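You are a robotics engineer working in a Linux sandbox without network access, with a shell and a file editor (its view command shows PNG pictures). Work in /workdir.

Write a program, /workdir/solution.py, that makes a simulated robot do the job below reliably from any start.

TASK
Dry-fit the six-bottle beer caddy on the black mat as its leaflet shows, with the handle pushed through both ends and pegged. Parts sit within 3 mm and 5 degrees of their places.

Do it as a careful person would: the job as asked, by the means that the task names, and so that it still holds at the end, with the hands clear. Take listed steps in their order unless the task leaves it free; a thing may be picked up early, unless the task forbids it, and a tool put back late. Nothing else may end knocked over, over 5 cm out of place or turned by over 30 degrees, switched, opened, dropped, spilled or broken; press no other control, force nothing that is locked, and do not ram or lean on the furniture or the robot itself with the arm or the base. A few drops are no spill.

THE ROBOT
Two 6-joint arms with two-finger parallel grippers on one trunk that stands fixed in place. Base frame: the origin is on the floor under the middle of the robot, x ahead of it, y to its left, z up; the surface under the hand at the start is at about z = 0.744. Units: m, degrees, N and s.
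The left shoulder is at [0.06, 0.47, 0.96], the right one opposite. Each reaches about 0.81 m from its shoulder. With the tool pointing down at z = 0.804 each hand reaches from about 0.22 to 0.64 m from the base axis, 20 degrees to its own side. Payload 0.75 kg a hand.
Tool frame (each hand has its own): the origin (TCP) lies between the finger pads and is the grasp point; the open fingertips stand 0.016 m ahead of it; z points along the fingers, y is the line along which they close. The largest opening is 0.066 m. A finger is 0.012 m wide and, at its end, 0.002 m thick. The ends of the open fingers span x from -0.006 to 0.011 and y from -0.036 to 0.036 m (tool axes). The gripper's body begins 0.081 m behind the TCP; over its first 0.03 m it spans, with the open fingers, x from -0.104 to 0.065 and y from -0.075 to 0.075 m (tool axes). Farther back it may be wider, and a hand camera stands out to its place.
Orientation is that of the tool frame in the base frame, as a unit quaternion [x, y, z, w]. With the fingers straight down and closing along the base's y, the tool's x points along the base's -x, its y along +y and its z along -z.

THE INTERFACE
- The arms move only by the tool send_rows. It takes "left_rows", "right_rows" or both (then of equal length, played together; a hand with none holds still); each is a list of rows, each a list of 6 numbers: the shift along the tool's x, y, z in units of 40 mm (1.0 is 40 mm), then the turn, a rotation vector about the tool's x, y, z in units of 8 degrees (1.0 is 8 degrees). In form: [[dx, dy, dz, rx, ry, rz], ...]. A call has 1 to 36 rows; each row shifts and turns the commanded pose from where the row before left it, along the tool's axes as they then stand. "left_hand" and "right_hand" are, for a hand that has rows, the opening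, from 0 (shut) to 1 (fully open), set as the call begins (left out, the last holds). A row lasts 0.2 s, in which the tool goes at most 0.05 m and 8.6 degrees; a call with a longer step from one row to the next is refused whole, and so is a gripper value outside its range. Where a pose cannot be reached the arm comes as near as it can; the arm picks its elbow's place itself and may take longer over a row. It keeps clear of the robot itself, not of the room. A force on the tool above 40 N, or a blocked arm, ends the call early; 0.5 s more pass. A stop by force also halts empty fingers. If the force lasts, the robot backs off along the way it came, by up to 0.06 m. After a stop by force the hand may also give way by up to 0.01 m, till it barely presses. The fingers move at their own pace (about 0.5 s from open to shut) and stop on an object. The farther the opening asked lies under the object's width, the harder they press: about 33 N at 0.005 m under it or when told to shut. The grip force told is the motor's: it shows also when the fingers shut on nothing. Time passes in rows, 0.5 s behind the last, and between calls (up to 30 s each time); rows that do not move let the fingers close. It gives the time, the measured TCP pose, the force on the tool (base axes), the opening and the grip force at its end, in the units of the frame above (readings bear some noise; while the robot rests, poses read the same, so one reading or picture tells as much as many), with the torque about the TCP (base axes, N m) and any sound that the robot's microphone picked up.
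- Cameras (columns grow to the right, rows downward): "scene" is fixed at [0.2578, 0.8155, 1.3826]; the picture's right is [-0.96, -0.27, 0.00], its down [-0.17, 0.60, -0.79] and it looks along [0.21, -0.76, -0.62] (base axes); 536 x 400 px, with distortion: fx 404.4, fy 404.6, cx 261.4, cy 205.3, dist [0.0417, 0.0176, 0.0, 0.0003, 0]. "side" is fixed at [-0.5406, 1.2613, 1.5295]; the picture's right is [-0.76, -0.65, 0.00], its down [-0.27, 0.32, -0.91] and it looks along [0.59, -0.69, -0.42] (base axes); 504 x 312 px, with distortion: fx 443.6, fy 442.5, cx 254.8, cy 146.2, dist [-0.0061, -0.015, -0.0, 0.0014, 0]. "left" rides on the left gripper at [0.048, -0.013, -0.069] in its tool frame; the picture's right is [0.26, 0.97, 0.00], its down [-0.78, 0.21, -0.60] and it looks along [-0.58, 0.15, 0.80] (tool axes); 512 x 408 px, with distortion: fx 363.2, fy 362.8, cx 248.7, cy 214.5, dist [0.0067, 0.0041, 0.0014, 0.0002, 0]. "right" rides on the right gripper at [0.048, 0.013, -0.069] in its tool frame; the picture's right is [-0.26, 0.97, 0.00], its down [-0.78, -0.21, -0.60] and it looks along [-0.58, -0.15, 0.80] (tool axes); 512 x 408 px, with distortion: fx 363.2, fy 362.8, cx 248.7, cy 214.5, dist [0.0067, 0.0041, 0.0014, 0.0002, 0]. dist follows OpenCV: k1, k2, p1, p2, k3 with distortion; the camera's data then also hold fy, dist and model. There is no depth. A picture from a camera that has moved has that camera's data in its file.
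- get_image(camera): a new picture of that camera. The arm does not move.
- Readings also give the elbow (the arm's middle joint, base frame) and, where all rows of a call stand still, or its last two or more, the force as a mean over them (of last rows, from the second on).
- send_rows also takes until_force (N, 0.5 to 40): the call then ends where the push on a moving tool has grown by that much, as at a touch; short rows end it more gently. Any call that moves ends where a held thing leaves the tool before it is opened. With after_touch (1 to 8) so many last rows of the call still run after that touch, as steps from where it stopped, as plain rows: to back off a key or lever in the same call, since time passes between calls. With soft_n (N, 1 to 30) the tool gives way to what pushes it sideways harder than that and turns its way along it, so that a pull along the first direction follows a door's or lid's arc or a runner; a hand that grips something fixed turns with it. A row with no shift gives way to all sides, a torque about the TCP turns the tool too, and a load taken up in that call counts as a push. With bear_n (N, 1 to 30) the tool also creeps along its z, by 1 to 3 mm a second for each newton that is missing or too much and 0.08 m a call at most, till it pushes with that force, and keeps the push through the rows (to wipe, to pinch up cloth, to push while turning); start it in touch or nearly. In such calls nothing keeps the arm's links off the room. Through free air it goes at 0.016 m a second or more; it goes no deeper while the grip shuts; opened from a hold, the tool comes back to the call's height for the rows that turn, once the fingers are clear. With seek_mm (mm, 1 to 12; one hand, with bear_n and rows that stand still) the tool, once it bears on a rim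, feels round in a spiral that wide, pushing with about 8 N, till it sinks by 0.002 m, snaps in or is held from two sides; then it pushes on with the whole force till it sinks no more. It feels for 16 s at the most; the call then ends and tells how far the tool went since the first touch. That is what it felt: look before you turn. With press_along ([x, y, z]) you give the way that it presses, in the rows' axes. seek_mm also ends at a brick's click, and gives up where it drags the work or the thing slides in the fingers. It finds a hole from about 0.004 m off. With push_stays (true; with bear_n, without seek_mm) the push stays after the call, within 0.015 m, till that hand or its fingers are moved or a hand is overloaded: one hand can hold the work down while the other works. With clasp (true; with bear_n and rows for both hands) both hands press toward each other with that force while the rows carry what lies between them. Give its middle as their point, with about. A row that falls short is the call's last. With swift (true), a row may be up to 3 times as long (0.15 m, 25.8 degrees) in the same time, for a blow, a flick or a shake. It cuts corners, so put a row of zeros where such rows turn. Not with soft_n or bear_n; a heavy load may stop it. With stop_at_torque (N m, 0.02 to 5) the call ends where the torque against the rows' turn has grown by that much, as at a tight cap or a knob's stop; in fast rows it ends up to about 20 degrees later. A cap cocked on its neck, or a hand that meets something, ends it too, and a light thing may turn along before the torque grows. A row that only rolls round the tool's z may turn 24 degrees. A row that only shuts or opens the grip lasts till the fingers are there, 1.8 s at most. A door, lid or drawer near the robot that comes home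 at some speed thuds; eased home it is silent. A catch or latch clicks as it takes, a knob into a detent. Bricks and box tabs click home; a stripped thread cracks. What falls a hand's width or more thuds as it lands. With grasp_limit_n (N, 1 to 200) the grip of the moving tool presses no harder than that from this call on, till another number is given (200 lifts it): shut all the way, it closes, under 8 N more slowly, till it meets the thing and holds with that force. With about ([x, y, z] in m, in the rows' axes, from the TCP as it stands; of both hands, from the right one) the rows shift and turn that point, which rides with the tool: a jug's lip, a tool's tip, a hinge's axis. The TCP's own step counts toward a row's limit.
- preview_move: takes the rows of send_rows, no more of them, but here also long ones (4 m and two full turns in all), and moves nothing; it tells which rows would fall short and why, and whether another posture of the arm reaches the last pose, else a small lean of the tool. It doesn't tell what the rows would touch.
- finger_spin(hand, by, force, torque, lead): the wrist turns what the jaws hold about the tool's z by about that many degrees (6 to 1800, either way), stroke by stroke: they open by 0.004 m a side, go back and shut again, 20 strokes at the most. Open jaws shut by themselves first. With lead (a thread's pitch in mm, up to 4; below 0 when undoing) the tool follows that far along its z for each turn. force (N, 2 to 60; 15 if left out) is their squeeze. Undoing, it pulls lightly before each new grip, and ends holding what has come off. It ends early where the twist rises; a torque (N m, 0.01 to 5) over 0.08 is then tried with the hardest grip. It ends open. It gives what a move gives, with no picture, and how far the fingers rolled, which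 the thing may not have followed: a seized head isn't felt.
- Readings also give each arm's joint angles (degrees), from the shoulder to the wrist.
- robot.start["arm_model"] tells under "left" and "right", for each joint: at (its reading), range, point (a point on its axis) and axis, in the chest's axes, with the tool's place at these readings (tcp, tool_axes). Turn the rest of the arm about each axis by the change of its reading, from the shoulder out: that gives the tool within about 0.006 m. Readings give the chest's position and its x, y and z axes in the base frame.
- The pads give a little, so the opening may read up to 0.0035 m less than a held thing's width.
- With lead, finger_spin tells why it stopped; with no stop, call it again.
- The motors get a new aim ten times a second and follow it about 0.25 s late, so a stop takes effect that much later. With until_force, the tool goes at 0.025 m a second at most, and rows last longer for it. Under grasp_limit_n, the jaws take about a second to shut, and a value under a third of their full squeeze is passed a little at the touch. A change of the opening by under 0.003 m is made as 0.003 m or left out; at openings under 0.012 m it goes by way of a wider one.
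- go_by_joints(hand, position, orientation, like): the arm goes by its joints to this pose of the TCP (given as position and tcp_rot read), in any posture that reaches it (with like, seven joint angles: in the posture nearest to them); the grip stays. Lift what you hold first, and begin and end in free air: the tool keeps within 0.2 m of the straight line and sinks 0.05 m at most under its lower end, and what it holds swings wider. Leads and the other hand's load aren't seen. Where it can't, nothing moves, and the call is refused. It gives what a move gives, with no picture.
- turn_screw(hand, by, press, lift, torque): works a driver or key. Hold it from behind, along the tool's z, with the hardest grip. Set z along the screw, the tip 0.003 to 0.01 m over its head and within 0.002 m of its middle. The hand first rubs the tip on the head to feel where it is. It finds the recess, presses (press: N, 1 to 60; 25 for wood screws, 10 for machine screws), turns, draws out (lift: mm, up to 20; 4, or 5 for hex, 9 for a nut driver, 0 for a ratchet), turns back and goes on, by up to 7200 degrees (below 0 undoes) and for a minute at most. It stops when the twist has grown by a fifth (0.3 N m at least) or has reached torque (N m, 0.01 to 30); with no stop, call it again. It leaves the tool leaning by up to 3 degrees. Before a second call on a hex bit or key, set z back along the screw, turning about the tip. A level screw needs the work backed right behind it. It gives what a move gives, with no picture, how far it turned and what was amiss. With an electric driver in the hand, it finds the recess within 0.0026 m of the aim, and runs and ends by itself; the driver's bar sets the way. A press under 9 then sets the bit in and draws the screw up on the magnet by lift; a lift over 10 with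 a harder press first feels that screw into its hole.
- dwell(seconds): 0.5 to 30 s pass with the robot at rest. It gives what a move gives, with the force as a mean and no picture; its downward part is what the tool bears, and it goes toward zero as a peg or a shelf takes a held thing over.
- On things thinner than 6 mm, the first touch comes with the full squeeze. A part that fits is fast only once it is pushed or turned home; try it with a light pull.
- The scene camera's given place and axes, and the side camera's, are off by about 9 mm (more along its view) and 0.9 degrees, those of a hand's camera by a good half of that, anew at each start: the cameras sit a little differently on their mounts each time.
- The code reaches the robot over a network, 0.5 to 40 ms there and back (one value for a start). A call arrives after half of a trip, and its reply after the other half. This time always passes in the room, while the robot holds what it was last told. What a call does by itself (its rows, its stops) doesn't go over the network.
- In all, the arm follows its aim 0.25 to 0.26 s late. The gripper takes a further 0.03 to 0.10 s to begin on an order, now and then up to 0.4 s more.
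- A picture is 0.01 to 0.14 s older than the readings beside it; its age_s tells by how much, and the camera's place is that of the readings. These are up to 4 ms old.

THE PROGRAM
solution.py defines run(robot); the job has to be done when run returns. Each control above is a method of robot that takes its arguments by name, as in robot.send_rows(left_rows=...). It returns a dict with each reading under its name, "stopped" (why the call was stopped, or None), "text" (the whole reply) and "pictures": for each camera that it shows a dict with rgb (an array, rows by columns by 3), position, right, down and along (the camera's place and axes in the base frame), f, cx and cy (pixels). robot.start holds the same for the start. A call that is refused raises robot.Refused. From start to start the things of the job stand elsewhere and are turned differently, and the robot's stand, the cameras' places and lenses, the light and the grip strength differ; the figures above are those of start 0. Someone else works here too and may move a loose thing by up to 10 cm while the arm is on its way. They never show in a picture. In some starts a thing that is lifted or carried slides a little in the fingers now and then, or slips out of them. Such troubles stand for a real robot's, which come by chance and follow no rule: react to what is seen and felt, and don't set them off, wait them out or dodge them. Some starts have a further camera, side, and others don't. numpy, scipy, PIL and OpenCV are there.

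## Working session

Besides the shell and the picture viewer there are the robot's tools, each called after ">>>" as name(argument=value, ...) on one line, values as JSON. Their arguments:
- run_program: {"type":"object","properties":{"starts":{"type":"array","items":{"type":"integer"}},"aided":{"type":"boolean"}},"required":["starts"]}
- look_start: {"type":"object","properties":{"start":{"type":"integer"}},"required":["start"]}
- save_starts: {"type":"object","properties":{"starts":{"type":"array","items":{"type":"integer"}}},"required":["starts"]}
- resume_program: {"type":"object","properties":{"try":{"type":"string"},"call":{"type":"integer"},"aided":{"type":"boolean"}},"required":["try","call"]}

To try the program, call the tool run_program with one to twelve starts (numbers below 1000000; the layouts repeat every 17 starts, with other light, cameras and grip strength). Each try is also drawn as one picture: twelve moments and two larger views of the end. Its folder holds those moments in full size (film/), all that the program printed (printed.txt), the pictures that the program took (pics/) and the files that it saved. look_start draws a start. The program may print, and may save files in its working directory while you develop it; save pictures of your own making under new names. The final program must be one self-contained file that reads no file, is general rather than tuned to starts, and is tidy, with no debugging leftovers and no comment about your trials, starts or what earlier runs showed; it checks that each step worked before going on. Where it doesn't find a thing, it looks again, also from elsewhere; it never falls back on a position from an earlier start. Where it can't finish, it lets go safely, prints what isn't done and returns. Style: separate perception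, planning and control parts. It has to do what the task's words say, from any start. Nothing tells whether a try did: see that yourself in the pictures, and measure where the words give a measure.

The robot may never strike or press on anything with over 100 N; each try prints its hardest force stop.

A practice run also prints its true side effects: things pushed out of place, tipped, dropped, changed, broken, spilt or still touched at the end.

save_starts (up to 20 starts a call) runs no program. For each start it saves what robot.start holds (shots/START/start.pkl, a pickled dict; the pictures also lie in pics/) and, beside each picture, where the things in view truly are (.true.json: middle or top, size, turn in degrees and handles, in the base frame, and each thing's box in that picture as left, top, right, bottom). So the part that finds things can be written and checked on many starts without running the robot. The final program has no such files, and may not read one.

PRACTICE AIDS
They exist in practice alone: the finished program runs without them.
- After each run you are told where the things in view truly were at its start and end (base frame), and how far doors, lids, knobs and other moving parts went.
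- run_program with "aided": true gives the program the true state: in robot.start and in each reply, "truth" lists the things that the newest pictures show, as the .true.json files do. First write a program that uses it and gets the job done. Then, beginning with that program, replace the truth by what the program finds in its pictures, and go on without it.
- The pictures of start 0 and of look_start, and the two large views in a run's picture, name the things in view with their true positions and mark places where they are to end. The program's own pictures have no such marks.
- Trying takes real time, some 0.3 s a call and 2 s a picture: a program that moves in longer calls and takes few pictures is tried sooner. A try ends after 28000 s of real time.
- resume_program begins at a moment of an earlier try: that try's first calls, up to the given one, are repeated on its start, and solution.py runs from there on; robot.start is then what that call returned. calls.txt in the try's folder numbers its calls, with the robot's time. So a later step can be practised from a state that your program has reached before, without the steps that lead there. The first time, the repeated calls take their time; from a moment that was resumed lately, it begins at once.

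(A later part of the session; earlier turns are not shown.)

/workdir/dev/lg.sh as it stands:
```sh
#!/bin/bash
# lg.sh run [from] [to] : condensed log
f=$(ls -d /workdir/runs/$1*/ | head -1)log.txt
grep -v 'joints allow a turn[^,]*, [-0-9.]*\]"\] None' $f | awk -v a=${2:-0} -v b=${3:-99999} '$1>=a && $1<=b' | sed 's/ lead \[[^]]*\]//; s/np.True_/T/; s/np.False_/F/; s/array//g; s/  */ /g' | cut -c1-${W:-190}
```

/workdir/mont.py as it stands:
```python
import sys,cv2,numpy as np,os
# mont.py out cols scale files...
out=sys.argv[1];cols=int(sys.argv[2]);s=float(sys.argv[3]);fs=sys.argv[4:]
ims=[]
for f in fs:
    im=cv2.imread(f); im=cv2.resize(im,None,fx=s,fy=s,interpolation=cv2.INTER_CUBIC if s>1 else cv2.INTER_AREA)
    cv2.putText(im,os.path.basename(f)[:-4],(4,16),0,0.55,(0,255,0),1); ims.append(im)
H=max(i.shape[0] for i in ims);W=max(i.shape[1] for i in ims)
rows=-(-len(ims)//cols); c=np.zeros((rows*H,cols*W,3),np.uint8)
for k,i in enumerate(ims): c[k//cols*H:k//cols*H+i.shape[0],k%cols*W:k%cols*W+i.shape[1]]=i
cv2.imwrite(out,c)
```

```bash
cd /workdir && cat src/n_job.py src/l_crew.py
```

```text
# ---------------------------------------------------------------- control: the whole job

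def first_look(robot):
    """Finds the bench; if the first pictures do not show it, from higher up."""
    start = robot.start
    for _ in range(4):
        support, world, sightings = first_sight(start)
        if support > 0.42:
            return world, sightings
        rows = [[0, 0, -0.4, 0, 0, 0.5]] * 2 + [[0] * 6]
        start = robot.send_rows(left_rows=rows, right_rows=rows)
        start["pictures"] = {name: robot.get_image(camera=name)["pictures"][name] for name in robot.start["pictures"]}
    raise Trouble("the kit was not found")


class Job:
    """Follows the leaflet, and mends what goes wrong on the way."""

    TRIES = 14
    ASKEW = 3.7 * DEG  # the turn of the floor on the mat that brings the far slots within reach

    def __init__(self, robot):
        self.world, self.sightings = first_look(robot)
        self.crew = Crew(robot, self.world)

    def persist(self, step, *arguments):
        upset = False
        for _ in range(self.TRIES):
            try:
                if upset:
                    self.recover()
                return step(*arguments)
            except Exception as trouble:  # whatever has gone wrong, the hands must not be left holding something
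                print("Trouble:", trouble)
                upset = not isinstance(trouble, NoWay)
        raise Trouble("too many tries have failed")

    def recover(self):
        """Opens the fingers that hold nothing, and looks at the caddy and at what is held."""
        for hand, drive in self.crew.drives.items():
            if drive.shut and not self.world.held(hand):
                drive.grip(hand.opening + SPARE)
        self.world.floor.disturb(spread((1, 1, 0), (0, 0, 0.5)))
        for hand in self.world.hands.values():
            part = self.world.held(hand)
            if part:
                part.disturb(Handling.SLIDE * 3, hand.pose @ frame(place=PAD))
                self.crew.look(hand.name, part)

    def take_stock(self, parts):
        sightings, self.sightings = self.sightings, []
        Search(self.crew, sightings).run(parts)

    def survey(self):
        for sighting in self.sightings:
            if sighting.name in HANDS:
                sighting.review()
        self.take_stock(self.world.parts())

    def set_floor(self):
        world = self.world
        side = 1 if world.bench.pose[1, 3] > 0.04 else -1
        for _ in range(4):
            self.take_stock([world.floor])
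            if world.floor.lost:
                raise Trouble("the floor was not found")
            target = world.mat.pose @ shift(x=-MM) @ frame(rz(side * self.ASKEW)) @ ON_MAT
            if world.floor.pose[:3, 0] @ target[:3, 0] < 0:
                world.floor.relabel(FLOOR.twins[1])
            ends = np.outer([1, -1], [0.125, 0, 0])
            misses = norm((apply(world.floor.pose, ends) - apply(target, ends))[:, :2])
            if misses.max() < 1.8 * MM:
                return
            for hand, miss in zip(("right", "left"), misses):
                if miss > 1.5 * MM:
                    Handling(self.crew, world.floor).drag(world.hands[hand], target)

    def adopt(self, part, place):
        """Counts a part as fitted if it sits in a place, and otherwise as loose. The joints hold it along and across."""
        step, twin = misfit(self.world, part, place)
        along, pitch = {HANDLE: (3.5, 2.5), PEG: (20, 10)}.get(part.kind, (5, 2.5))
        sits = not part.lost and np.all(np.abs(step) < spread((along, 3.5, 2.8), (10, pitch, 10)))
        if part.place is not None and not sits:
            part.trust[:] = 0
        part.attach(self.world.floor if sits else self.world.bench)
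        part.place = place if sits else None
        if sits:
            part.relabel(twin)
        return sits

    def choose(self, kind, failed):
        """The part to take next: first one that is in the way, and rather not one that has others on it or has failed."""
        def cost(part):
            others = Boxes.join([TABLE, *[each.boxes for each in self.world.loose() if each is not part and not each.lost]])
            buried = part.shape.boxes.at(moved(part.pose, 25 * MM * EZ)).clearance(others, 0) < 0
            in_the_way = part.boxes.clearance(CADDY.at(self.world.floor.pose), 0) < 0
            return not in_the_way, failed.count(part) + 1.5 * buried

        parts = [part for part in self.world.loose(kind) if not part.lost]
        if not parts:
            raise Trouble(f"no {kind.name} was found")
        return min(parts, key=cost)

    def fill(self, kind, fittings, place, failed):
        world = self.world
        if kind is PEG:
            self.fill(HANDLE, handle_fittings, *HANDLE.places, [])
        part = next((part for part in world.parts(kind) if isinstance(part.parent, Hand) or part.place is place), None)
        if part is None:
            self.take_stock([part for part in world.loose() if not (part.lost and part.sought and part.kind is not kind)])
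            if any(self.adopt(part, place) for part in world.loose(kind)):
                return
            part = self.choose(kind, failed)
        if part.place is None:
            for hand in world.hands.values():
                if world.held(hand) not in (None, part):
                    self.crew.rest(hand)
            handling = Handling(self.crew, part)
            try:
                handling.run(fittings, place)
            except NoWay:
                failed.append(part)
                part.trust[:] = 0
                if failed.count(part) % 3 == 0 and isinstance(part.parent, Hand):
                    handling.put_down()
                raise
        Search(self.crew).check(part)
        if not self.adopt(part, place):
            raise Trouble(f"the {kind.name} does not sit in its place")

    def inspect(self, handle):
        """Looks at the caddy from both ends, and tells how far the handle lies from the middle."""
        Handling(self.crew, handle).jostle()
        for hand in self.world.idle():
            ends = handle.pose @ frame(place=np.outer([1, -1], MORTISE * MM * EX))
            end = min(ends, key=lambda each: norm(each[:3, 3] - hand.linkage.shoulder))
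            self.crew.ask(hand, Question(self.world, handle, (self.world.floor, end, spread((0.3, 1, 1), np.inf))))
        return abs(misfit(self.world, handle, *HANDLE.places)[0][0])

    def centre(self):
        """The pegs leave the handle some play; it is set in the middle of that."""
        handle = self.world.parts(HANDLE)[0]
        for again in (True, True, False):
            if handle.place is None:
                Handling(self.crew, handle).run(handle_fittings, *HANDLE.places)
            if self.inspect(handle) < 1.3 * MM or not again:
                return
            handle.attach(self.world.bench)
            handle.place = None

    def let_go(self):
        for hand in self.world.hands.values():
            if self.world.held(hand):
                Handling(self.crew, self.world.held(hand)).put_down()
        for hand in self.world.hands.values():
            self.crew.rest(hand)

    def steps(self):
        return [(self.survey,), (self.set_floor,),
                *[(self.fill, kind, fittings, kind.places[k], []) for kind, fittings, numbers in STEPS for k in numbers],
                (self.centre,)]

    def report(self):
        faults = [f"one {part.kind.name} is not fitted" for part in self.world.parts() if part.place is None]
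        for part in self.world.fitted():
            distance, angle = norm(misfit(self.world, part, part.place, part.shape.middle)[0].reshape(2, 3))
            if distance > 3 * MM or angle > 5 * DEG + np.pi / len(part.kind.twins) * (part.kind is PEG):
                faults.append(f"one {part.kind.name} sits {distance / MM:.1f} mm and {angle / DEG:.1f} degrees off")
        print("Not done: " + "; ".join(faults) if faults else "The caddy is assembled.")

    def run(self):
        try:
            for step in self.steps():
                self.persist(*step)
        except Trouble as trouble:
            print("Giving up:", trouble)
        with suppress(Trouble):
            self.persist(self.let_go)
        self.report()


def run(robot):
    try:
        job = Job(robot)
    except Trouble as trouble:
        print("Nothing is done:", trouble)
    else:
        job.run()


# ---------------------------------------------------------------- control: both arms and the cameras

class Crew:
    """Takes pictures and moves the arms, keeping each out of the other's way."""

    RESTS = np.array([20, -22, 108, 0, 80, 20]) * DEG

    def __init__(self, robot, world):
        self.robot, self.world = robot, world
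        self.drives = {hand: Drive(robot, world, hand) for hand in world.hands.values()}

    def look(self, name, recent=None):
        sighting = Sighting(self.world, name, Picture(self.robot.get_image(camera=name)["pictures"][name]))
        sighting.absorb()
        if name in HANDS:
            sighting.review(recent)
        return sighting

    def space(self, hand, opening=None, others=None):
        part = self.world.held(hand)
        return Space(self.world, hand, opening, part and (part, part.value), others=others)

    def sweep(self, hand, tools, opening=None):
        """The room that an arm and its load take in some tool poses."""
        part = self.world.held(hand)
        return ([Space.arm_of(hand, q, opening) for q in hand.linkage.joints(tools)]
                + ([part.shape.boxes.at(tool @ part.value).grown(8 * MM) for tool in tools] if part else []))

    def rest(self, hand):
        if norm(hand.q - self.RESTS) > 0.1:
            space = self.space(hand)
            self.drives[hand].travel(space, space.route(hand.q, self.RESTS))

    def go(self, hand, q, opening=None, further=()):
        """Brings an arm to joint angles. The other, if it is idle, first makes room for that and for further tool poses."""
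        other = self.world.other(hand)
        room = self.sweep(hand, np.array([hand.linkage.tool(q), *further]), opening)
        if not self.world.held(other) and Space.arm_of(other).clearance(Boxes.join(room), 0.02) < 0.01:
            self.rest(other)
        space = self.space(hand, opening and max(opening, hand.opening))
        try:
            corners = space.route(hand.q, q, patience=150)
        except NoWay:
            if not self.world.held(other):
                self.rest(other)
            space = self.space(hand, opening and max(opening, hand.opening))
            corners = space.route(hand.q, q)
        self.drives[hand].travel(space, corners, opening)

    def watching_opening(self, watcher):
        return watcher.opening if self.world.held(watcher) else FULL_OPEN

    def post(self, watcher, question, others=(), used=()):
        """The posture from which an arm answers a question best, clear of further boxes."""
        opening, watcher.opening = watcher.opening, self.watching_opening(watcher)
        try:
            space = self.space(watcher, others=[Space.arm_of(self.world.other(watcher)), *others])
            return Lookout(self.world, watcher, used).best(space, question)[0]
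        finally:
            watcher.opening = opening

    def stand(self, watcher, q):
        if norm(watcher.q - q) > DEG or watcher.opening < self.watching_opening(watcher) - 5 * MM:
            self.go(watcher, q, None if self.world.held(watcher) else FULL_OPEN)

    def ask(self, watcher, question):
        self.stand(watcher, self.post(watcher, question))
        self.look(watcher.name, question.frame)

    def inspect(self, part, used=()):
        """Looks closely, with an idle hand, at where a part is thought to be."""
        at = part.pose @ frame(place=part.shape.middle)
        for watcher in sorted(self.world.idle(), key=lambda hand: norm(hand.linkage.shoulder - at[:3, 3])):
            with suppress(NoWay):
                with doubting(self.world, part):
                    q = self.post(watcher, Question(self.world, part, (part.parent, at, spread(1, np.inf))), used=used)
                self.stand(watcher, q)
                return self.look(watcher.name, part)
        raise NoWay(f"the {part.kind.name} cannot be looked at")


class Search:
    """Makes sure that the loose parts are where they are thought to be, and finds those that are not."""

    def __init__(self, crew, sightings=()):
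        self.crew, self.world, self.sightings = crew, crew.world, list(sightings)

    def check(self, part):
        used = []
        while not part.lost and abs(part.sureness) < 1 and len(used) < 3:
            part.trust = np.maximum(part.trust, 0)
            self.sightings.append(self.crew.inspect(part, used))
            used.append(self.world.cameras[self.sightings[-1].name].pose[:3, 3])
        if part.trust[0] < 1 or part.sureness < 0:
            self.world.lose(part)
        else:
            part.trust = np.maximum(part.trust, 1)

    def sweep(self, unseen):
        views = [(*Lookout(self.world, hand).widest(self.crew.space(hand, FULL_OPEN), unseen), hand) for hand in self.world.idle()]
        _, q, hand = max(views, key=lambda view: view[0])
        self.crew.stand(hand, q)
        return self.crew.look(hand.name)

    def confirm(self, part, pose, trust):
        """Supposes that a lost part is at a pose, and tells whether close looks bear that out."""
        part.reset(pose, spread(1.5, 3 if part.kind is PEG else 1))
        part.lost, part.trust[:] = False, (trust, 0)
        try:
            self.check(part)
        except NoWay:
            self.world.lose(part)
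        if self.world.overlap(part) > 5 * MM + self.world.slack(part):
            self.world.lose(part)
        return not part.lost

    def hunt(self, part):
        """Follows the best guess until two cameras from different sides bear it out. Tells whether the part is found."""
        if all(sighting.name in HANDS for sighting in self.sightings):
            self.sightings += [self.crew.look(name) for name in self.world.cameras if name not in HANDS]
        near, small = part.pose[:3, 3], part.kind is PEG
        unseen, struck, refuted, used, best = Unseen(self.world, near), 0, [], [], (0, 0, None)
        for _ in range(14):
            for sighting in self.sightings[struck:]:
                unseen.strike(sighting)
                sighting.picture.shed()
            struck = len(self.sightings)
            pose, score, witnesses, deniers = Finder(self.world, self.sightings, refuted, None if small else near).guess(part)
            sights = unit(np.reshape(witnesses, (-1, 3)) - pose[:3, 3])
            if norm(pose[:3, 3] - part.pose[:3, 3]) > 0.03:
                used = []
            if deniers < 2 and np.min(sights @ sights.T, initial=1) < np.cos(15 * DEG):
                if self.confirm(part, pose, small):
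                    return True
            elif deniers < 2 and score > 20 and len(used) < 3:
                best = max(best, (len(witnesses), score, pose), key=lambda guess: guess[:2])
                part.reset(pose, spread(3, 3))
                with suppress(NoWay):
                    self.sightings.append(self.crew.inspect(part, used + witnesses))
                    used.append(self.world.cameras[self.sightings[-1].name].pose[:3, 3])
                    continue
            refuted += [pose[:3, 3]] if score > 20 else []
            self.sightings.append(self.sweep(unseen))
        return best[0] > 0 and self.confirm(part, best[2], small)

    def seek(self, part):
        """A part that has slipped has most likely fallen back to where it rested."""
        last, rest, part.rest = part.pose, part.rest, None
        if rest is None or not self.confirm(part, self.world.bench.pose @ rest, 0):
            part.reset(last, spread(3, 3))
            if not self.hunt(part):
                part.reset(last, spread(3, 3))
        part.sought = part.lost

    def run(self, parts):
        self.world.searching = True
        try:
            for part in parts:
                self.check(part)
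            for part in sorted(parts, key=lambda each: -each.shape.radius):
                if part.lost:
                    self.seek(part)
        finally:
            self.world.searching = False
```

```bash
cd /workdir && python3 mont.py v/a.png 3 1 runs/041_start159/ov/0629_right.jpg runs/041_start159/ov/0636_left.jpg runs/041_start159/ov/0637_left.jpg runs/041_start159/ov/0638_right.jpg runs/041_start159/ov/0639_right.jpg runs/041_start159/ov/0642_right.jpg; cat src/e_track.py
```

```text
# ---------------------------------------------------------------- perception: matching edges

class Evidence:
    """How much edge (pixels) of a body a picture should show, and which share of it is there beyond chance.

    Both are given for all edges, and then for those that tell the body's place along each of its axes."""

    def __init__(self, amount=np.zeros(4), found=np.zeros(4)):
        self.amount, self.found = amount, found
        self.support = found / np.maximum(amount, 1e-6)

    def __add__(self, other):
        return Evidence(self.amount + other.amount, self.found + other.found)

    @property
    def margin(self):
        return self.found - 0.25 * self.amount

    @property
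    def votes(self):
        """What it adds to the trust in the body."""
        return np.r_[self.margin[0] / 30, (self.found[1:] - 0.15 * self.amount[1:]) / 10]

    @property
    def against(self):
        return self.votes.min() < -0.4


class Sighting:
    """One picture, set against what the world is believed to be."""

    def __init__(self, world, name, picture):
        self.world, self.belief, self.picture, self.name = world, world.belief, picture, name
        self.camera = world.cameras[name]
        self.rng = np.random.default_rng(0)
        self.play = {body: self.belief.cov[body.slot, body.slot].copy() for body in world.bodies}
        self.evidence, self.refound = {}, []

    def solids(self):
        """What can be seen: (frame, shape, pose) of the bodies and the fingers, and the boxes of the arms."""
        solids = [(body, body.shape, body.pose) for body in self.world.present()]
        screens = [PEEPHOLE.at(body.pose) for body in self.world.present() if body.kind is PANEL]
        for hand in self.world.hands.values():
            solids += [(hand, shape, pose) for shape, pose in hand.fingers()]
            if hand is not self.camera.parent:
                screens.append(hand.boxes())
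            else:
                screens += [roots.at(hand.pose @ shift(y=side * hand.opening / 2)) for side, roots in FINGER_ROOTS.items()]
        return solids, Boxes.join(screens)

    def stretches(self, frames, firm=None, spacing=12, margin=3):
        """The visible edges of some frames, with how each error moves their pixels.

        Firm edges are those that the body's own play leaves in place; firm=None takes all."""
        lens, picture, eye = self.camera.lens, self.picture, self.camera.pose
        picture.set_lens(lens.value)
        solids, screens = self.solids()
        wanted = [k for k, solid in enumerate(solids) if solid[0] in frames]
        seen = Stretches(picture, eye, [solid[1:] for solid in solids], wanted, screens, spacing, margin)
        pull = picture.flow(local(eye, seen.point)) @ eye[:3, :3].T
        pull = np.concatenate([pull, np.cross(seen.point[:, None], pull)], 2)
        flow, own = np.zeros((len(pull), 2, len(self.belief.cov))), self.camera.motion()
        still, axis = np.ones(len(pull), bool), np.ones((len(pull), 4))
        for k in np.unique(seen.owner):
            body, mine = solids[k][0], seen.owner == k
            flow[mine] = pull[mine] @ (body.motion() - own)
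            rows = np.einsum("ni,nij->nj", seen.normal[mine], pull[mine]) @ adjoint(body.pose)
            axis[mine, 1:] = unit(rows[:, :3]) ** 2
            if body in self.play and body.root is not body:
                still[mine] = np.sum(rows @ self.play[body] * rows, 1) < 2.0 ** 2
        flow[:, :, lens.slot] = np.dstack([seen.pixel - picture.centre, np.tile(np.eye(2), (len(pull), 1, 1))])
        seen.add(flow=flow, rows=np.einsum("ni,nij->nj", seen.normal, flow), firm=still, axis=axis,
                 plainness=np.array([solid[1].plainness for solid in solids])[seen.owner],
                 edge=seen.edge + 1000 * seen.owner, owner=np.array([frames.index(solids[k][0]) for k in seen.owner], int))
        if firm is not None:
            seen.keep(still == firm)
        return seen

    def worth(self, seen, trust=1.0):
        """The weight of each stretch: those of one edge share its bias."""
        trust = trust * np.minimum(seen.length / 10, 1) * np.where(seen.crowded(), 0.15, 1)
        _, edge = np.unique(seen.edge, return_inverse=True)
        scale = self.picture.focal[0] / norm(seen.point - self.camera.pose[:3, 3])
        bias = (0.3 if self.name in HANDS else 1.5) ** 2 + (0.2 * MM * scale) ** 2
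        return trust / (0.4 ** 2 + bias * np.bincount(edge, trust)[edge] / 2)

    def search(self, frames, firm, start, blur):
        """The correction that lays the edges best on those of the picture; None if there is no need to search."""
        seen = self.stretches(frames, None if firm else firm, spacing=20, margin=-25 if blur > 3 else 0)
        seen.keep(self.rng.permutation(len(seen))[:260])
        leading = seen.firm | (not firm)
        if leading.sum() < 2:
            return None
        used = np.flatnonzero(np.any(seen.flow != 0, (0, 1)))
        values, vectors = np.linalg.eigh(self.belief.cov[np.ix_(used, used)])
        whiten = vectors[:, values > 1e-14] / np.sqrt(values[values > 1e-14])
        root = self.belief.cov[:, used] @ whiten
        moves, across = seen.flow.reshape(-1, len(root)) @ root, seen.rows[leading] @ root
        squares, modes = np.linalg.eigh(2 * across.T @ across / len(across))
        count = min(np.sum(squares > 1.0), 7)
        if count == 0:
            return None
        sizes, modes = np.sqrt(squares[-count:]), modes.T[-count:]
        now, moves = modes @ whiten.T @ start[used], (modes @ moves.T).astype(np.float32)
        layers = self.picture.edges.layers(seen.normal)
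        weights, pixels = (seen.length / np.where(leading, 20, 30)).astype(np.float32), seen.pixel.astype(np.float32)

        def score(steps):
            shifted = pixels + (steps.astype(np.float32) @ moves).reshape(len(steps), -1, 2)
            return self.picture.edges.near(shifted, layers, blur) @ weights - 0.15 * np.sum((steps + now) ** 2, 1)

        width = np.ones(count) * 1.3 if blur > 3 else np.minimum(1.2, 3 / sizes)
        number = int(np.clip(150 * np.prod(np.maximum(width * sizes / blur, 1)), 600, 20000))
        steps = self.rng.normal(size=(number, count)) * width * self.rng.uniform(0.3, 1.2, (number, 1))
        for jitter in (1.2, 0.8, 0.5, 0.3):
            best = steps[np.argsort(-score(steps))[:50]]
            noise = self.rng.normal(size=(1000, count)) * np.minimum(jitter * blur / sizes, 0.4)
            steps = np.vstack([best, np.repeat(best, 20, 0) + noise])
        return start + root @ (steps[np.argmax(score(steps))] @ modes)

    def solve(self, seen, start, sigma):
        """The correction that fits the stretches to the steps that lie about sigma from them."""
        likely = seen.strength * np.exp(-0.5 * ((seen.offset - seen.moved[:, None]) / sigma) ** 2)
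        total = likely.sum(1)
        misses = np.sum(likely * seen.offset, 1) / np.maximum(total, 1e-9)
        seen.add(weight=self.worth(seen, total / (total + 0.08)) / max(sigma, 1) ** 2)
        used, _, gain = self.belief.gain(seen.rows, seen.weight)
        step = gain @ (seen.rows[:, used].T @ (seen.weight * (misses + seen.rows @ start)))
        seen.add(moved=seen.rows @ (step - start))
        return step

    def probe(self, frames, firm=None):
        """The stretches, with the colour steps that lie across them."""
        seen = self.stretches(frames, firm)
        offset, strength = self.picture.steps(seen.pixel, seen.normal, seen.length, 8)
        seen.add(offset=offset, strength=strength, moved=np.zeros(len(seen)))
        return seen

    @staticmethod
    def weigh(seen, count):
        """The evidence for each of the frames."""
        near = np.abs(seen.offset - seen.moved[:, None])
        hit = np.max(seen.strength * np.exp(-0.5 * (near / 1.0) ** 2), 1, initial=0)
        chance = np.sum(seen.strength * ((near > 2.5) & (near < 8)), 1) * 0.2
        amounts = [seen.axis.T * seen.length * (seen.owner == k) for k in range(count)]
        return [Evidence(amount @ seen.plainness, amount @ (hit - chance)) for amount in amounts]

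    def lay(self, frames, firm=None):
        """Fits the frames' edges to the picture, and keeps the result as far as the picture bears it out."""
        saved, step = self.belief.save(), np.zeros(len(self.belief.cov))

        def move_to(new):
            self.belief.restore(saved)
            self.belief.correct(new)
            return new

        searched = False
        for blur in (4, 2.5):
            found = self.search(frames, firm, step, blur)
            if found is not None:
                step, searched = move_to(found), True
        for sigmas in ((2.5, 2, 1.5), (1.5, 1.1, 0.9)):
            seen, start = self.probe(frames, firm), step
            if len(seen) < 2:
                move_to(0 * step)
                return False
            for sigma in sigmas:
                step = self.solve(seen, start, sigma)
            move_to(step)
        for k, evidence in enumerate(self.weigh(seen, len(frames))):
            doubted = evidence.margin < (np.array([10, 5, 5, 5]) if searched and len(frames) == 1 else -3)
            seen.keep((seen.owner != k) | np.all(seen.axis[:, doubted] < 0.3, 1))
        if len(seen) < 2 or sum(self.weigh(seen, len(frames)), Evidence()).margin[0] < (10 if searched else 0):
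            move_to(0 * step)
            return False
        move_to(self.solve(seen, start, 0.8))
        self.belief.cov = self.belief.narrowed(seen.rows, seen.weight)
        return True

    def absorb(self):
        """Takes the picture in. While it matches poorly, other ways to lay the edges are tried."""
        saved, tries = self.belief.save(), []
        for _ in range(3):
            self.belief.restore(saved)
            self.lay_all()
            total = self.total(self.evidence)
            tries.append((total.margin[0], self.belief.save()))
            if total.support[0] > (0.4 if self.name in HANDS else 0.3):
                return
        self.belief.restore(max(tries, key=lambda each: each[0])[1])
        self.assess()

    def lay_all(self):
        """Lays the edges that stand firmly together, and the loose ones body by body, the plainest first."""
        bodies = self.world.present()
        seen = self.stretches(bodies, spacing=25, margin=-10)
        firm, loose = (np.bincount(seen.owner, seen.length * mask, len(bodies)) for mask in (seen.firm, ~seen.firm))
        groups = [(amount / 2, [body], False) for body, amount in zip(bodies, loose)]
        for root in {body.root: None for body in bodies}:
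            family = [k for k, body in enumerate(bodies) if (body.root is root and firm[k] > 0) or body.parent is root]
            groups.append((firm[family].sum(), [bodies[k] for k in family], True))
        for amount, frames, still in sorted(groups, key=lambda group: -group[0]):
            if amount > 10:
                self.lay(frames, still)
        self.assess()

    def assess(self):
        bodies = self.world.present()
        self.evidence = dict(zip(bodies, self.weigh(self.probe(bodies), len(bodies))))
        to_bench = inv(self.world.bench.pose)
        carried = [body.boxes.grown(1.5 * MM) for body in bodies if isinstance(body.parent, Hand)]
        self.eye, self.screens = to_bench @ self.camera.pose, Boxes.join([self.arms(), *carried]).at(to_bench)

    def arms(self):
        fingers = [shape.boxes.at(pose) for hand in self.world.hands.values() for shape, pose in hand.fingers()]
        return Boxes.join([self.solids()[1], *fingers]).grown(1.5 * MM)

    def total(self, bodies):
        return sum((self.evidence[body] for body in bodies), Evidence())

    def refind(self, body, share):
        """Looks for a body, and for what is fitted to it, within a share of its play."""
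        frames, held, (play, at) = self.world.family(body), isinstance(body.parent, Hand), body.play()
        saved, last, before, overall = self.belief.save(), body.pose, self.total(frames), self.total(self.evidence)
        body.disturb(play * share, at)
        if self.lay(frames) and (body.place is not None or held or self.world.overlap(body) < 4 * MM):
            self.assess()
            after = self.total(frames)
            gain = min(after.margin[0] - max(before.margin[0], 0), self.total(self.evidence).margin[0] - overall.margin[0])
            unproven = held and body.may_slide and abs(gap(last, body.pose)[0]) > 3.5 * MM and after.votes[1] < 1.2
            if after.support[0] > (0.27 if after.votes[1] > 2 else 0.35) and not (after.against or unproven) and gain > 15:
                self.refound.append(body)
                return True
        self.belief.restore(saved)
        self.assess()
        return False

    def regain(self, body):
        """Looks near its last place for a body that is not there; if it is held, very near first."""
        return isinstance(body.parent, Hand) and self.refind(body, 0.35) or self.refind(body, 1)

    def slide(self, body):
        """Shifts a long part along its length if the picture shows that it ends elsewhere."""
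        clue = Clue(self.picture, self.camera.pose, self.arms(), [each for each in self.world.present() if each is not body])
        shifts = np.arange(-100, 101, 2) * MM
        steps = frame(place=np.outer(shifts, EX))
        scores = clue.score(Marks(body.shape.edges, body.shape.soft, 1200), body.pose @ steps, 2.5)
        if body.parent is not self.world.bench or body.value[2, 3] > 0.15:  # only what lies about can have gone far
            scores = scores - 100 * (shifts / (40 * MM)) ** 2
        if scores.max() < max(scores[49:52].max(), 0) + 25:
            return
        saved, before = self.belief.save(), self.evidence[body]
        body.value = body.value @ steps[np.argmax(scores)]
        body.disturb(spread((5, 0.5, 0.5), 0.3))
        self.lay([body])
        self.assess()
        after = self.evidence[body]
        if after.support[0] > 0.3 and after.votes[:2].sum() > before.votes[:2].sum() + 1 and not after.against:
            self.refound.append(body)
        else:
            self.belief.restore(saved)
            self.assess()

    def roll(self, handle):
        """Turns the handle about its length if the picture shows its bores on the other two faces."""
        before, quarter = self.evidence[handle].found[0], frame(rx(90 * DEG))
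        handle.relabel(quarter)
        self.assess()
        if self.evidence[handle].found[0] < before + 15:
            handle.relabel(inv(quarter))
            self.assess()

    def regain_parts(self, recent):
        free = [part for part in self.evidence if part.kind and (part.place is None or part.kind in (PANEL, LONG, PEG) or part is recent)]
        for part in sorted(free, key=lambda each: self.evidence[each].margin[0]):
            if self.evidence[part].against:
                self.regain(part)
        return self.total(self.evidence).margin[0]

    def review(self, recent=None):
        """Looks again for the parts that can shift, or for the whole caddy, if the picture speaks against them."""
        caddy, saved = self.total(self.world.family(self.world.floor)), self.belief.save()
        margin = self.regain_parts(recent)
        if caddy.margin[0] < 0.08 * caddy.amount[0] - 10:
            unmoved = self.belief.save()
            self.belief.restore(saved)
            self.assess()
            if not self.regain(self.world.floor) or self.regain_parts(recent) < margin + 30:
                self.belief.restore(unmoved)
                self.assess()
        for body in self.evidence:
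            if body.may_slide and (body is recent or body.place is not None):
                self.slide(body)
                if body.kind is HANDLE and body.place is None:
                    self.roll(body)
        for body, evidence in self.evidence.items():
            body.trust = np.full(2, 0.5) if body in self.refound else np.clip(body.trust + evidence.votes[:2], -1, 3)
```

View /workdir/v/a.png

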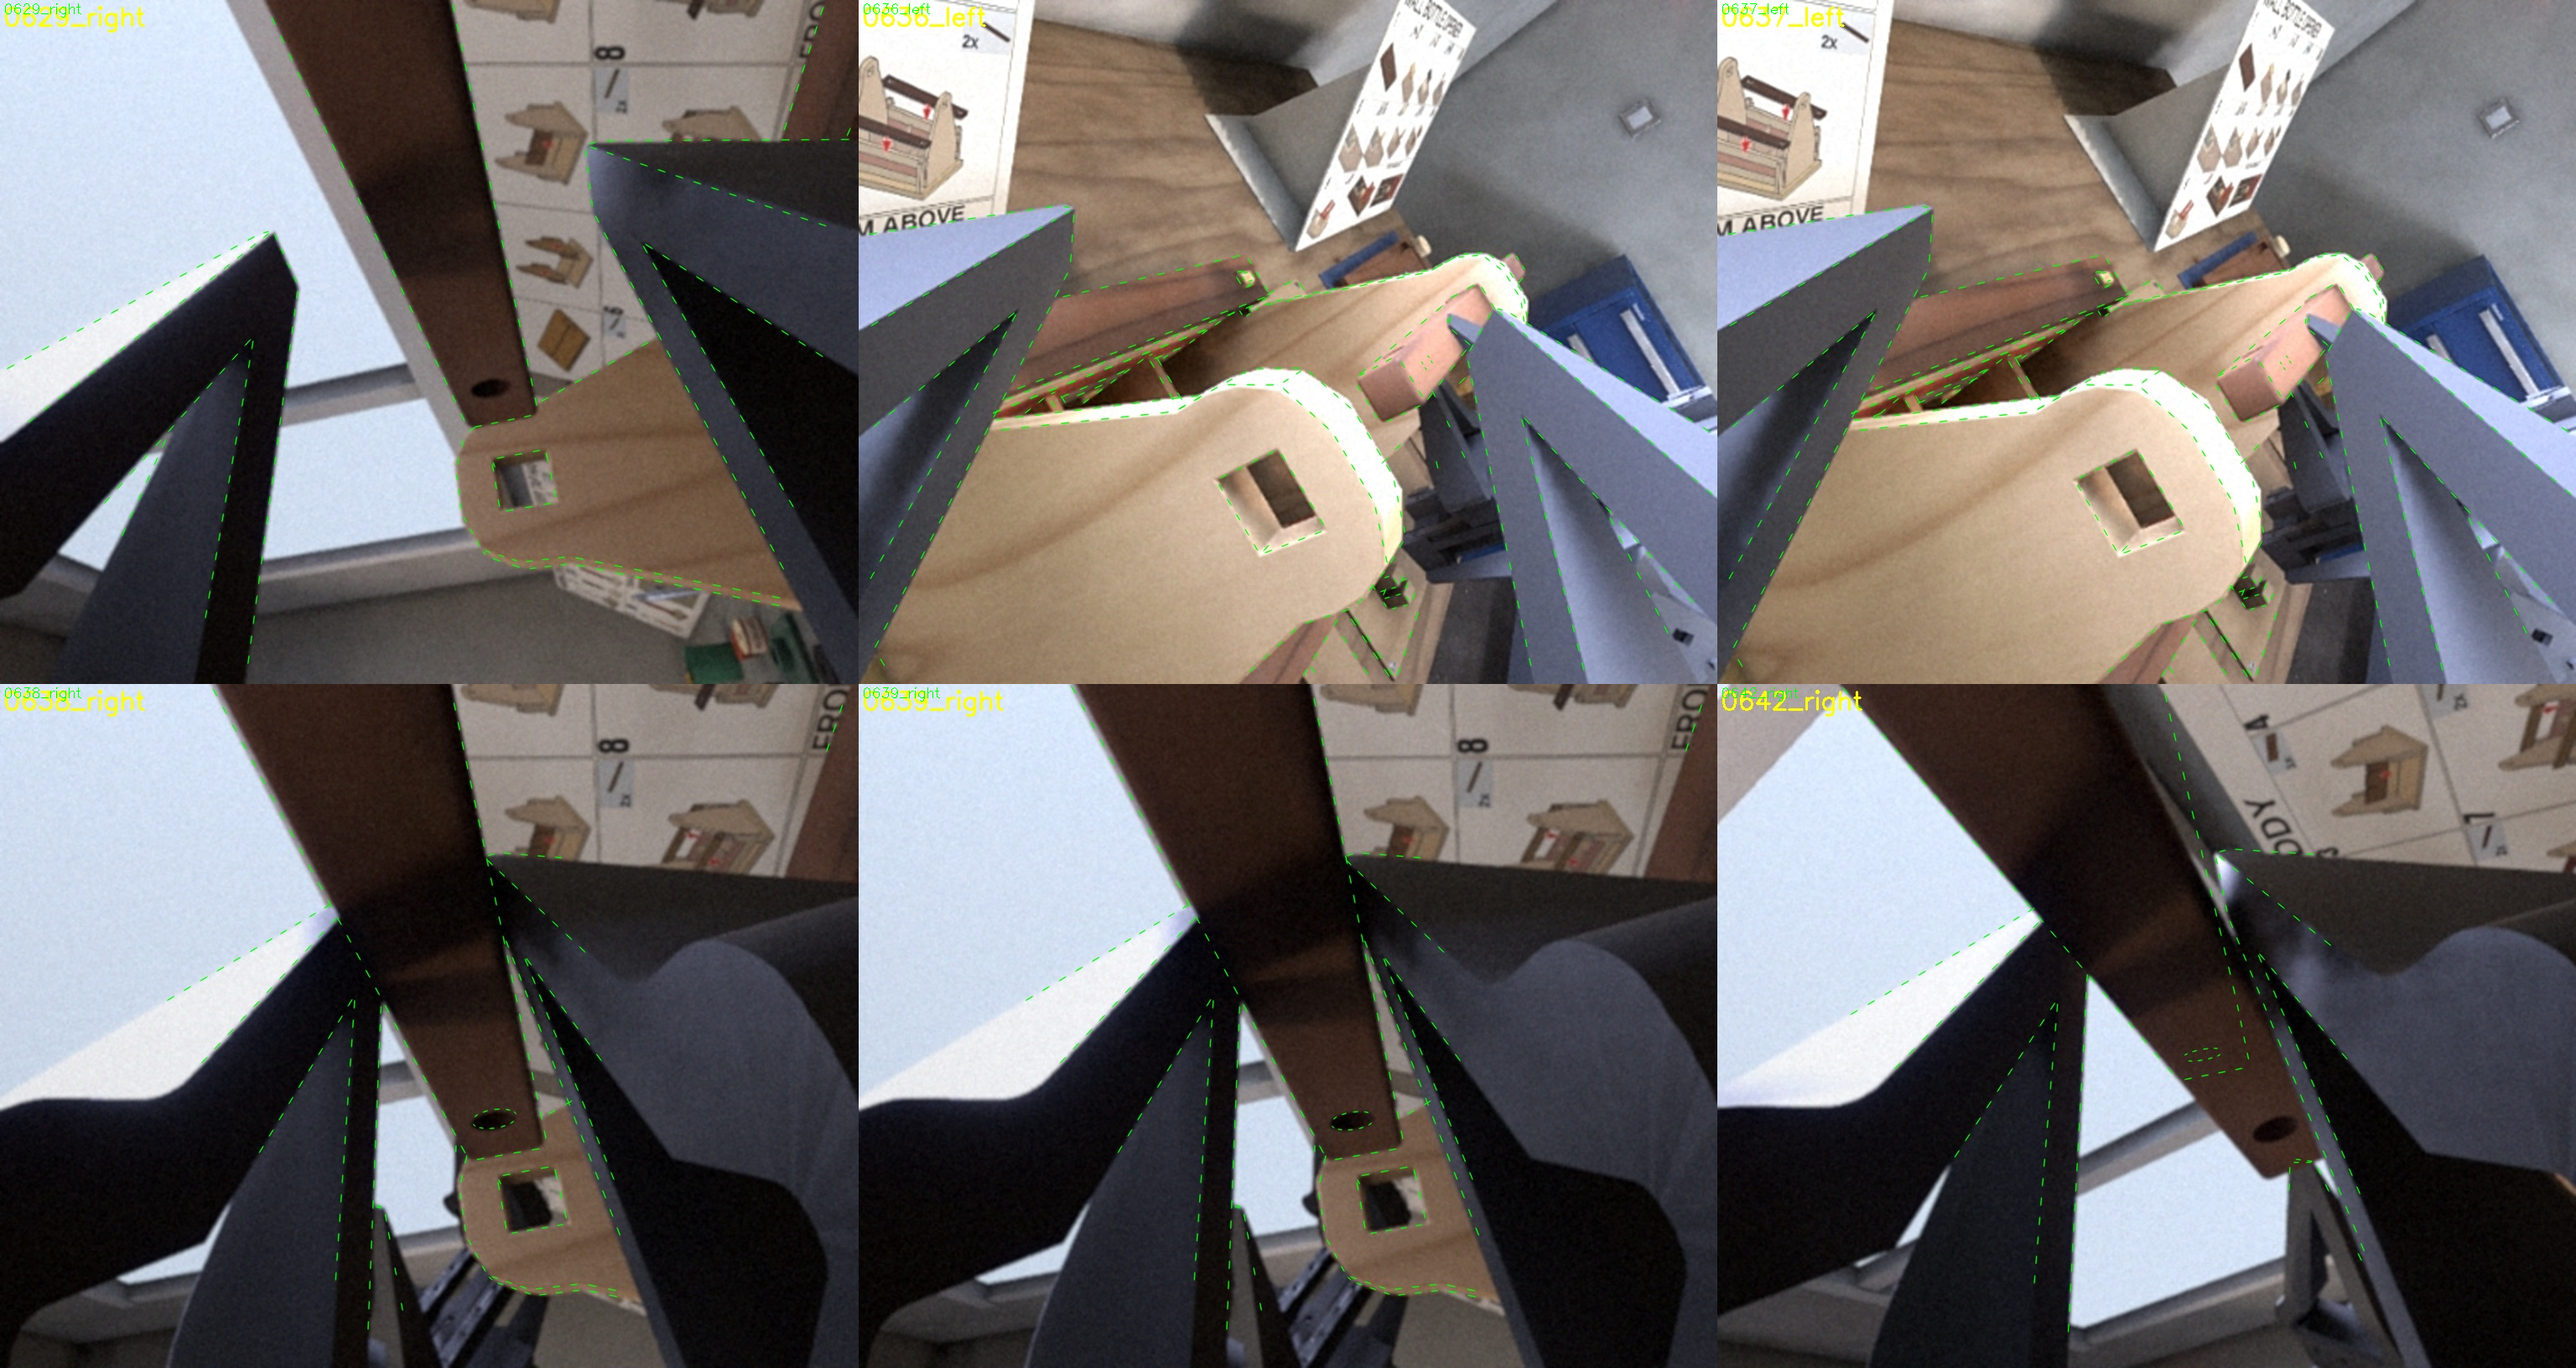

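```bash
cd /workdir && W=230 dev/lg.sh 041_start159 575 620 | grep -v "settle\|glide" | sed 's/end_panel[01] [0-9]*\/[-0-9.]*!*//g; s/[a-z]*_\(slat\|divider\|rail\)[0-9] [0-9]*\/[-0-9.]*!*//g; s/  */ /g'; ls runs/041_start159/ov | awk '$0>"0574" && $0<"0625"' | tr '\n' ' '; grep -n "RACKED" -B1 -A8 src/bc_kit.py | head -80; grep -n "HANDLE" src/*.py | cut -c1-200
```

```text
 575 754 look -> left floor0 486/0.63 pa
 575 754 fit -> (([ 0. , 0.1, -0. , -0.5, -0.1, -0.3]), 'floor', ([-0.3, -2.6, 0.4, 0.1, 0.1, -4.6]))
 575 754 adopt -> ('top_rail1', T, ([ 0. , 0.1, -0. , -0.5, -0.1, -0.3]))
 575 754 CHECKPOINT 15 handle 575
 575 756 plan -> [('right', 0.3)]
 575 756 take handle0 right c[-35. 0. 0.] tilt 9 head 117 q[ 56. 38. 92. 10. 46. 140.] cost 0.3
 577 758 travel -> 4 corners q[ 55. 28. 91. 9. 57. 141.] right err [1.3 0.4 0.7] 0.3 F [10. 13. -4.] w 65.9
 578 759 look -> right handle0 414/0.73
 580 761 look -> right handle0 612/0.55
 585 762 take -> [ 0.7 -0. -0.1 0. -0.5 0. ]
 586 763 plan -> [('right', 1.9)]
 586 763 fit handle0 fitting 0.0 right c[-34. 0. -0.] tilt 90 head 2 q[ 49. 30. 106. -124. 61. -126.] cost 1.9
 588 767 travel -> 3 corners q[ 26. 14. 135. -152. 63. -103.] right err [-1.1 1.1 2.6] 0.4 F [ 7. 4. -6.] w 17.2
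 588 767 line_up 
 588 768 best -> left promise 4.64
 589 770 travel -> 3 corners q[ 36. 32. 65. 52. 41. 140.] left err [-1. -0.3 -1.6] 0.3 F [-12. 8. -1.] w 65.9
 590 771 look -> left floor0 103/0.04! top
 591 773 look -> left floor0 103/0.17 top_
 593 775 look -> left floor0 103/0.08! top
 594 776 look -> right handle0 579/0.83 | inhand [ 0.1 0.1 0. 0.6 -0.7 0.2]
 594 777 best -> left promise 1.67
 595 780 travel -> 3 corners q[ 45. 31. 78. 36. 42. -34.] left err [ 1.2 0.4 -0.8] 0.1 F [ 3. -1. 3.] w 65.9
 596 781 regain -> ('long_divider0', False)
 596 781 look -> left handle0 207/0.86 | inh
 600 783 regain -> ('long_divider0', False)
 600 784 look -> left handle0 197/0.95 | inh
 604 786 line_up -> doubt 1.38
 604 786 stroke 
 607 795 regain -> ('long_divider0', False)
 607 795 look -> left handle0 248/0.86 | inhan
 607 795 remainder -> 0.2 of 7.9 astray 2.0 off [ 0.2 1.3 -2. -0.1 0.5 -0.2]
 607 795 stroke -> True
 607 795 stroke 
 609 797 regain -> ('long_divider0', False)
 609 798 look -> left handle0 274/0.78 | inhan
 609 798 remainder -> 1.2 of 6.0 astray 2.1 off [ 1.2 -0.2 -0.5 0.3 -0. 0.7]
 609 798 stroke -> True
 609 798 stroke 
 612 803 look -> left handle0 312/0.92 | inhand
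 612 803 remainder -> -0.2 of 9.0 astray 0.6 off [-0.2 0. -0.8 0. 0.1 0.1]
 612 803 stroke -> True
 612 803 stroke 
 616 809 regain -> ('long_divider0', False)
 616 810 look -> left handle0 226/0.94 | inhan
 616 810 remainder -> 0.2 of 9.0 astray 0.5 off [ 0.2 -0.3 -0.5 0.1 0.1 -0. ]
 616 810 stroke -> True
 616 810 stroke 
 620 817 regain -> ('long_divider0', False)
 620 817 look -> left handle0 180/1.06 | inha
 620 817 remainder -> -0.2 of 5.0 astray 0.8 off [-0.2 0.6 -0.4 0.1 -0. 0. ]
 620 817 stroke -> True
0575_left.jpg 0578_right.jpg 0580_right.jpg 0590_left.jpg 0591_left.jpg 0593_left.jpg 0594_right.jpg 0596_left.jpg 0596_regain.jpg 0600_left.jpg 0600_regain.jpg 0607_left.jpg 0607_regain.jpg 0609_left.jpg 0609_regain.jpg 0612_left.jpg 0616_left.jpg 0616_regain.jpg 0620_left.jpg 0620_regain.jpg 0623_left.jpg 0623_regain.jpg 118-# Each part in its rack, with its play there along and across (mm) and in turn (degrees).
119:RACKED = [(FLOOR, ON_MAT, (6, 6, 2.5)), *[(PANEL, placed(np.eye(3), -47, y, 22), (2, 0.7, 0.3)) for y in (-330.3, -393.8)],
120-          (LONG, placed(QUARTER, -217, -290.7, 8), (5, 0.5, 0.3)),
121-          *[(SHORT, placed(np.eye(3), -47, y, 6), (4, 0.7, 0.3)) for y in (-205.3, -265.3)],
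122-          *[(RED if k < 2 else PALE, placed(np.eye(3), -133, y, 23), (7, 0.6, 0.3)) for k, y in enumerate(NOTCHES)],
123-          *[(RAIL, placed(QUARTER, x, 0, 17.5), (6, 5, 2.5)) for x in (-140, -202)],
124-          (HANDLE, placed(QUARTER, -260, -10, 21), (15, 6, 2.5))]
125-# The table, the wall, the leaflet and the neighbours' things, none of which may be touched.
126-TABLE = Boxes.spanning((-310, 500, -1500, 1500, -60, 0))
127-TABLE_TOP = Shape([block(-307, 330, -1500, 439, -40, 0), block(-400, 330, 444.3, 1500, -40, 0)], boxes=TABLE)
src/bc_kit.py:87:RAIL, HANDLE, PEG = rail_kind(), handle_kind(), peg_kind()
src/bc_kit.py:89:SLIDING = (HANDLE, PEG)  # the parts that can still shift lengthwise when they are fitted
src/bc_kit.py:124:          (HANDLE, placed(QUARTER, -260, -10, 21), (15, 6, 2.5))]
src/d_belief.py:151:        return self.kind is HANDLE or (self.place is None and self.shape.radius > 0.1)
src/e_track.py:296:                if body.kind is HANDLE and body.place is None:
src/f_find.py:41:        screened = depth([screens, *[body.boxes for body in bodies if body.kind is HANDLE]])  # its rounded edges show anywhere on it
src/h_fit.py:245:    return np.all(np.abs(misfit(world, *world.parts(HANDLE), *HANDLE.places)[0]) < spread((160, 25, 25), 15))
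src/h_fit.py:250:        return [SecondHole(world, place, misfit(world, *world.parts(HANDLE), place)[0][0] / MM)]
src/h_fit.py:269:        mates = [(support, tip) for support in (world.fitted(HANDLE)[0], panel, world.floor)]
src/h_fit.py:280:         (RAIL, rail_fittings, (0, 1)), (HANDLE, handle_fittings, (0,)), (PEG, peg_fittings, (0, 1))]
src/i_grip.py:36:    HANDLE: [Pinch(HANDLE, 1, 18, flat((0, 35, 78, 108, 138), (0,))), Pinch(HANDLE, 2, 18, flat((0, 35, 78, 108, 140), (0,)))],
src/m_work.py:123:        if self.part.kind is HANDLE and threaded(self.world):
src/n_job.py:83:        along, pitch = {HANDLE: (3.5, 2.5), PEG: (20, 10)}.get(part.kind, (5, 2.5))
src/n_job.py:109:            self.fill(HANDLE, handle_fittings, *HANDLE.places, [])
src/n_job.py:140:        return abs(misfit(self.world, handle, *HANDLE.places)[0][0])
src/n_job.py:144:        handle = self.world.parts(HANDLE)[0]
src/n_job.py:147:                Handling(self.crew, handle).run(handle_fittings, *HANDLE.places)
```

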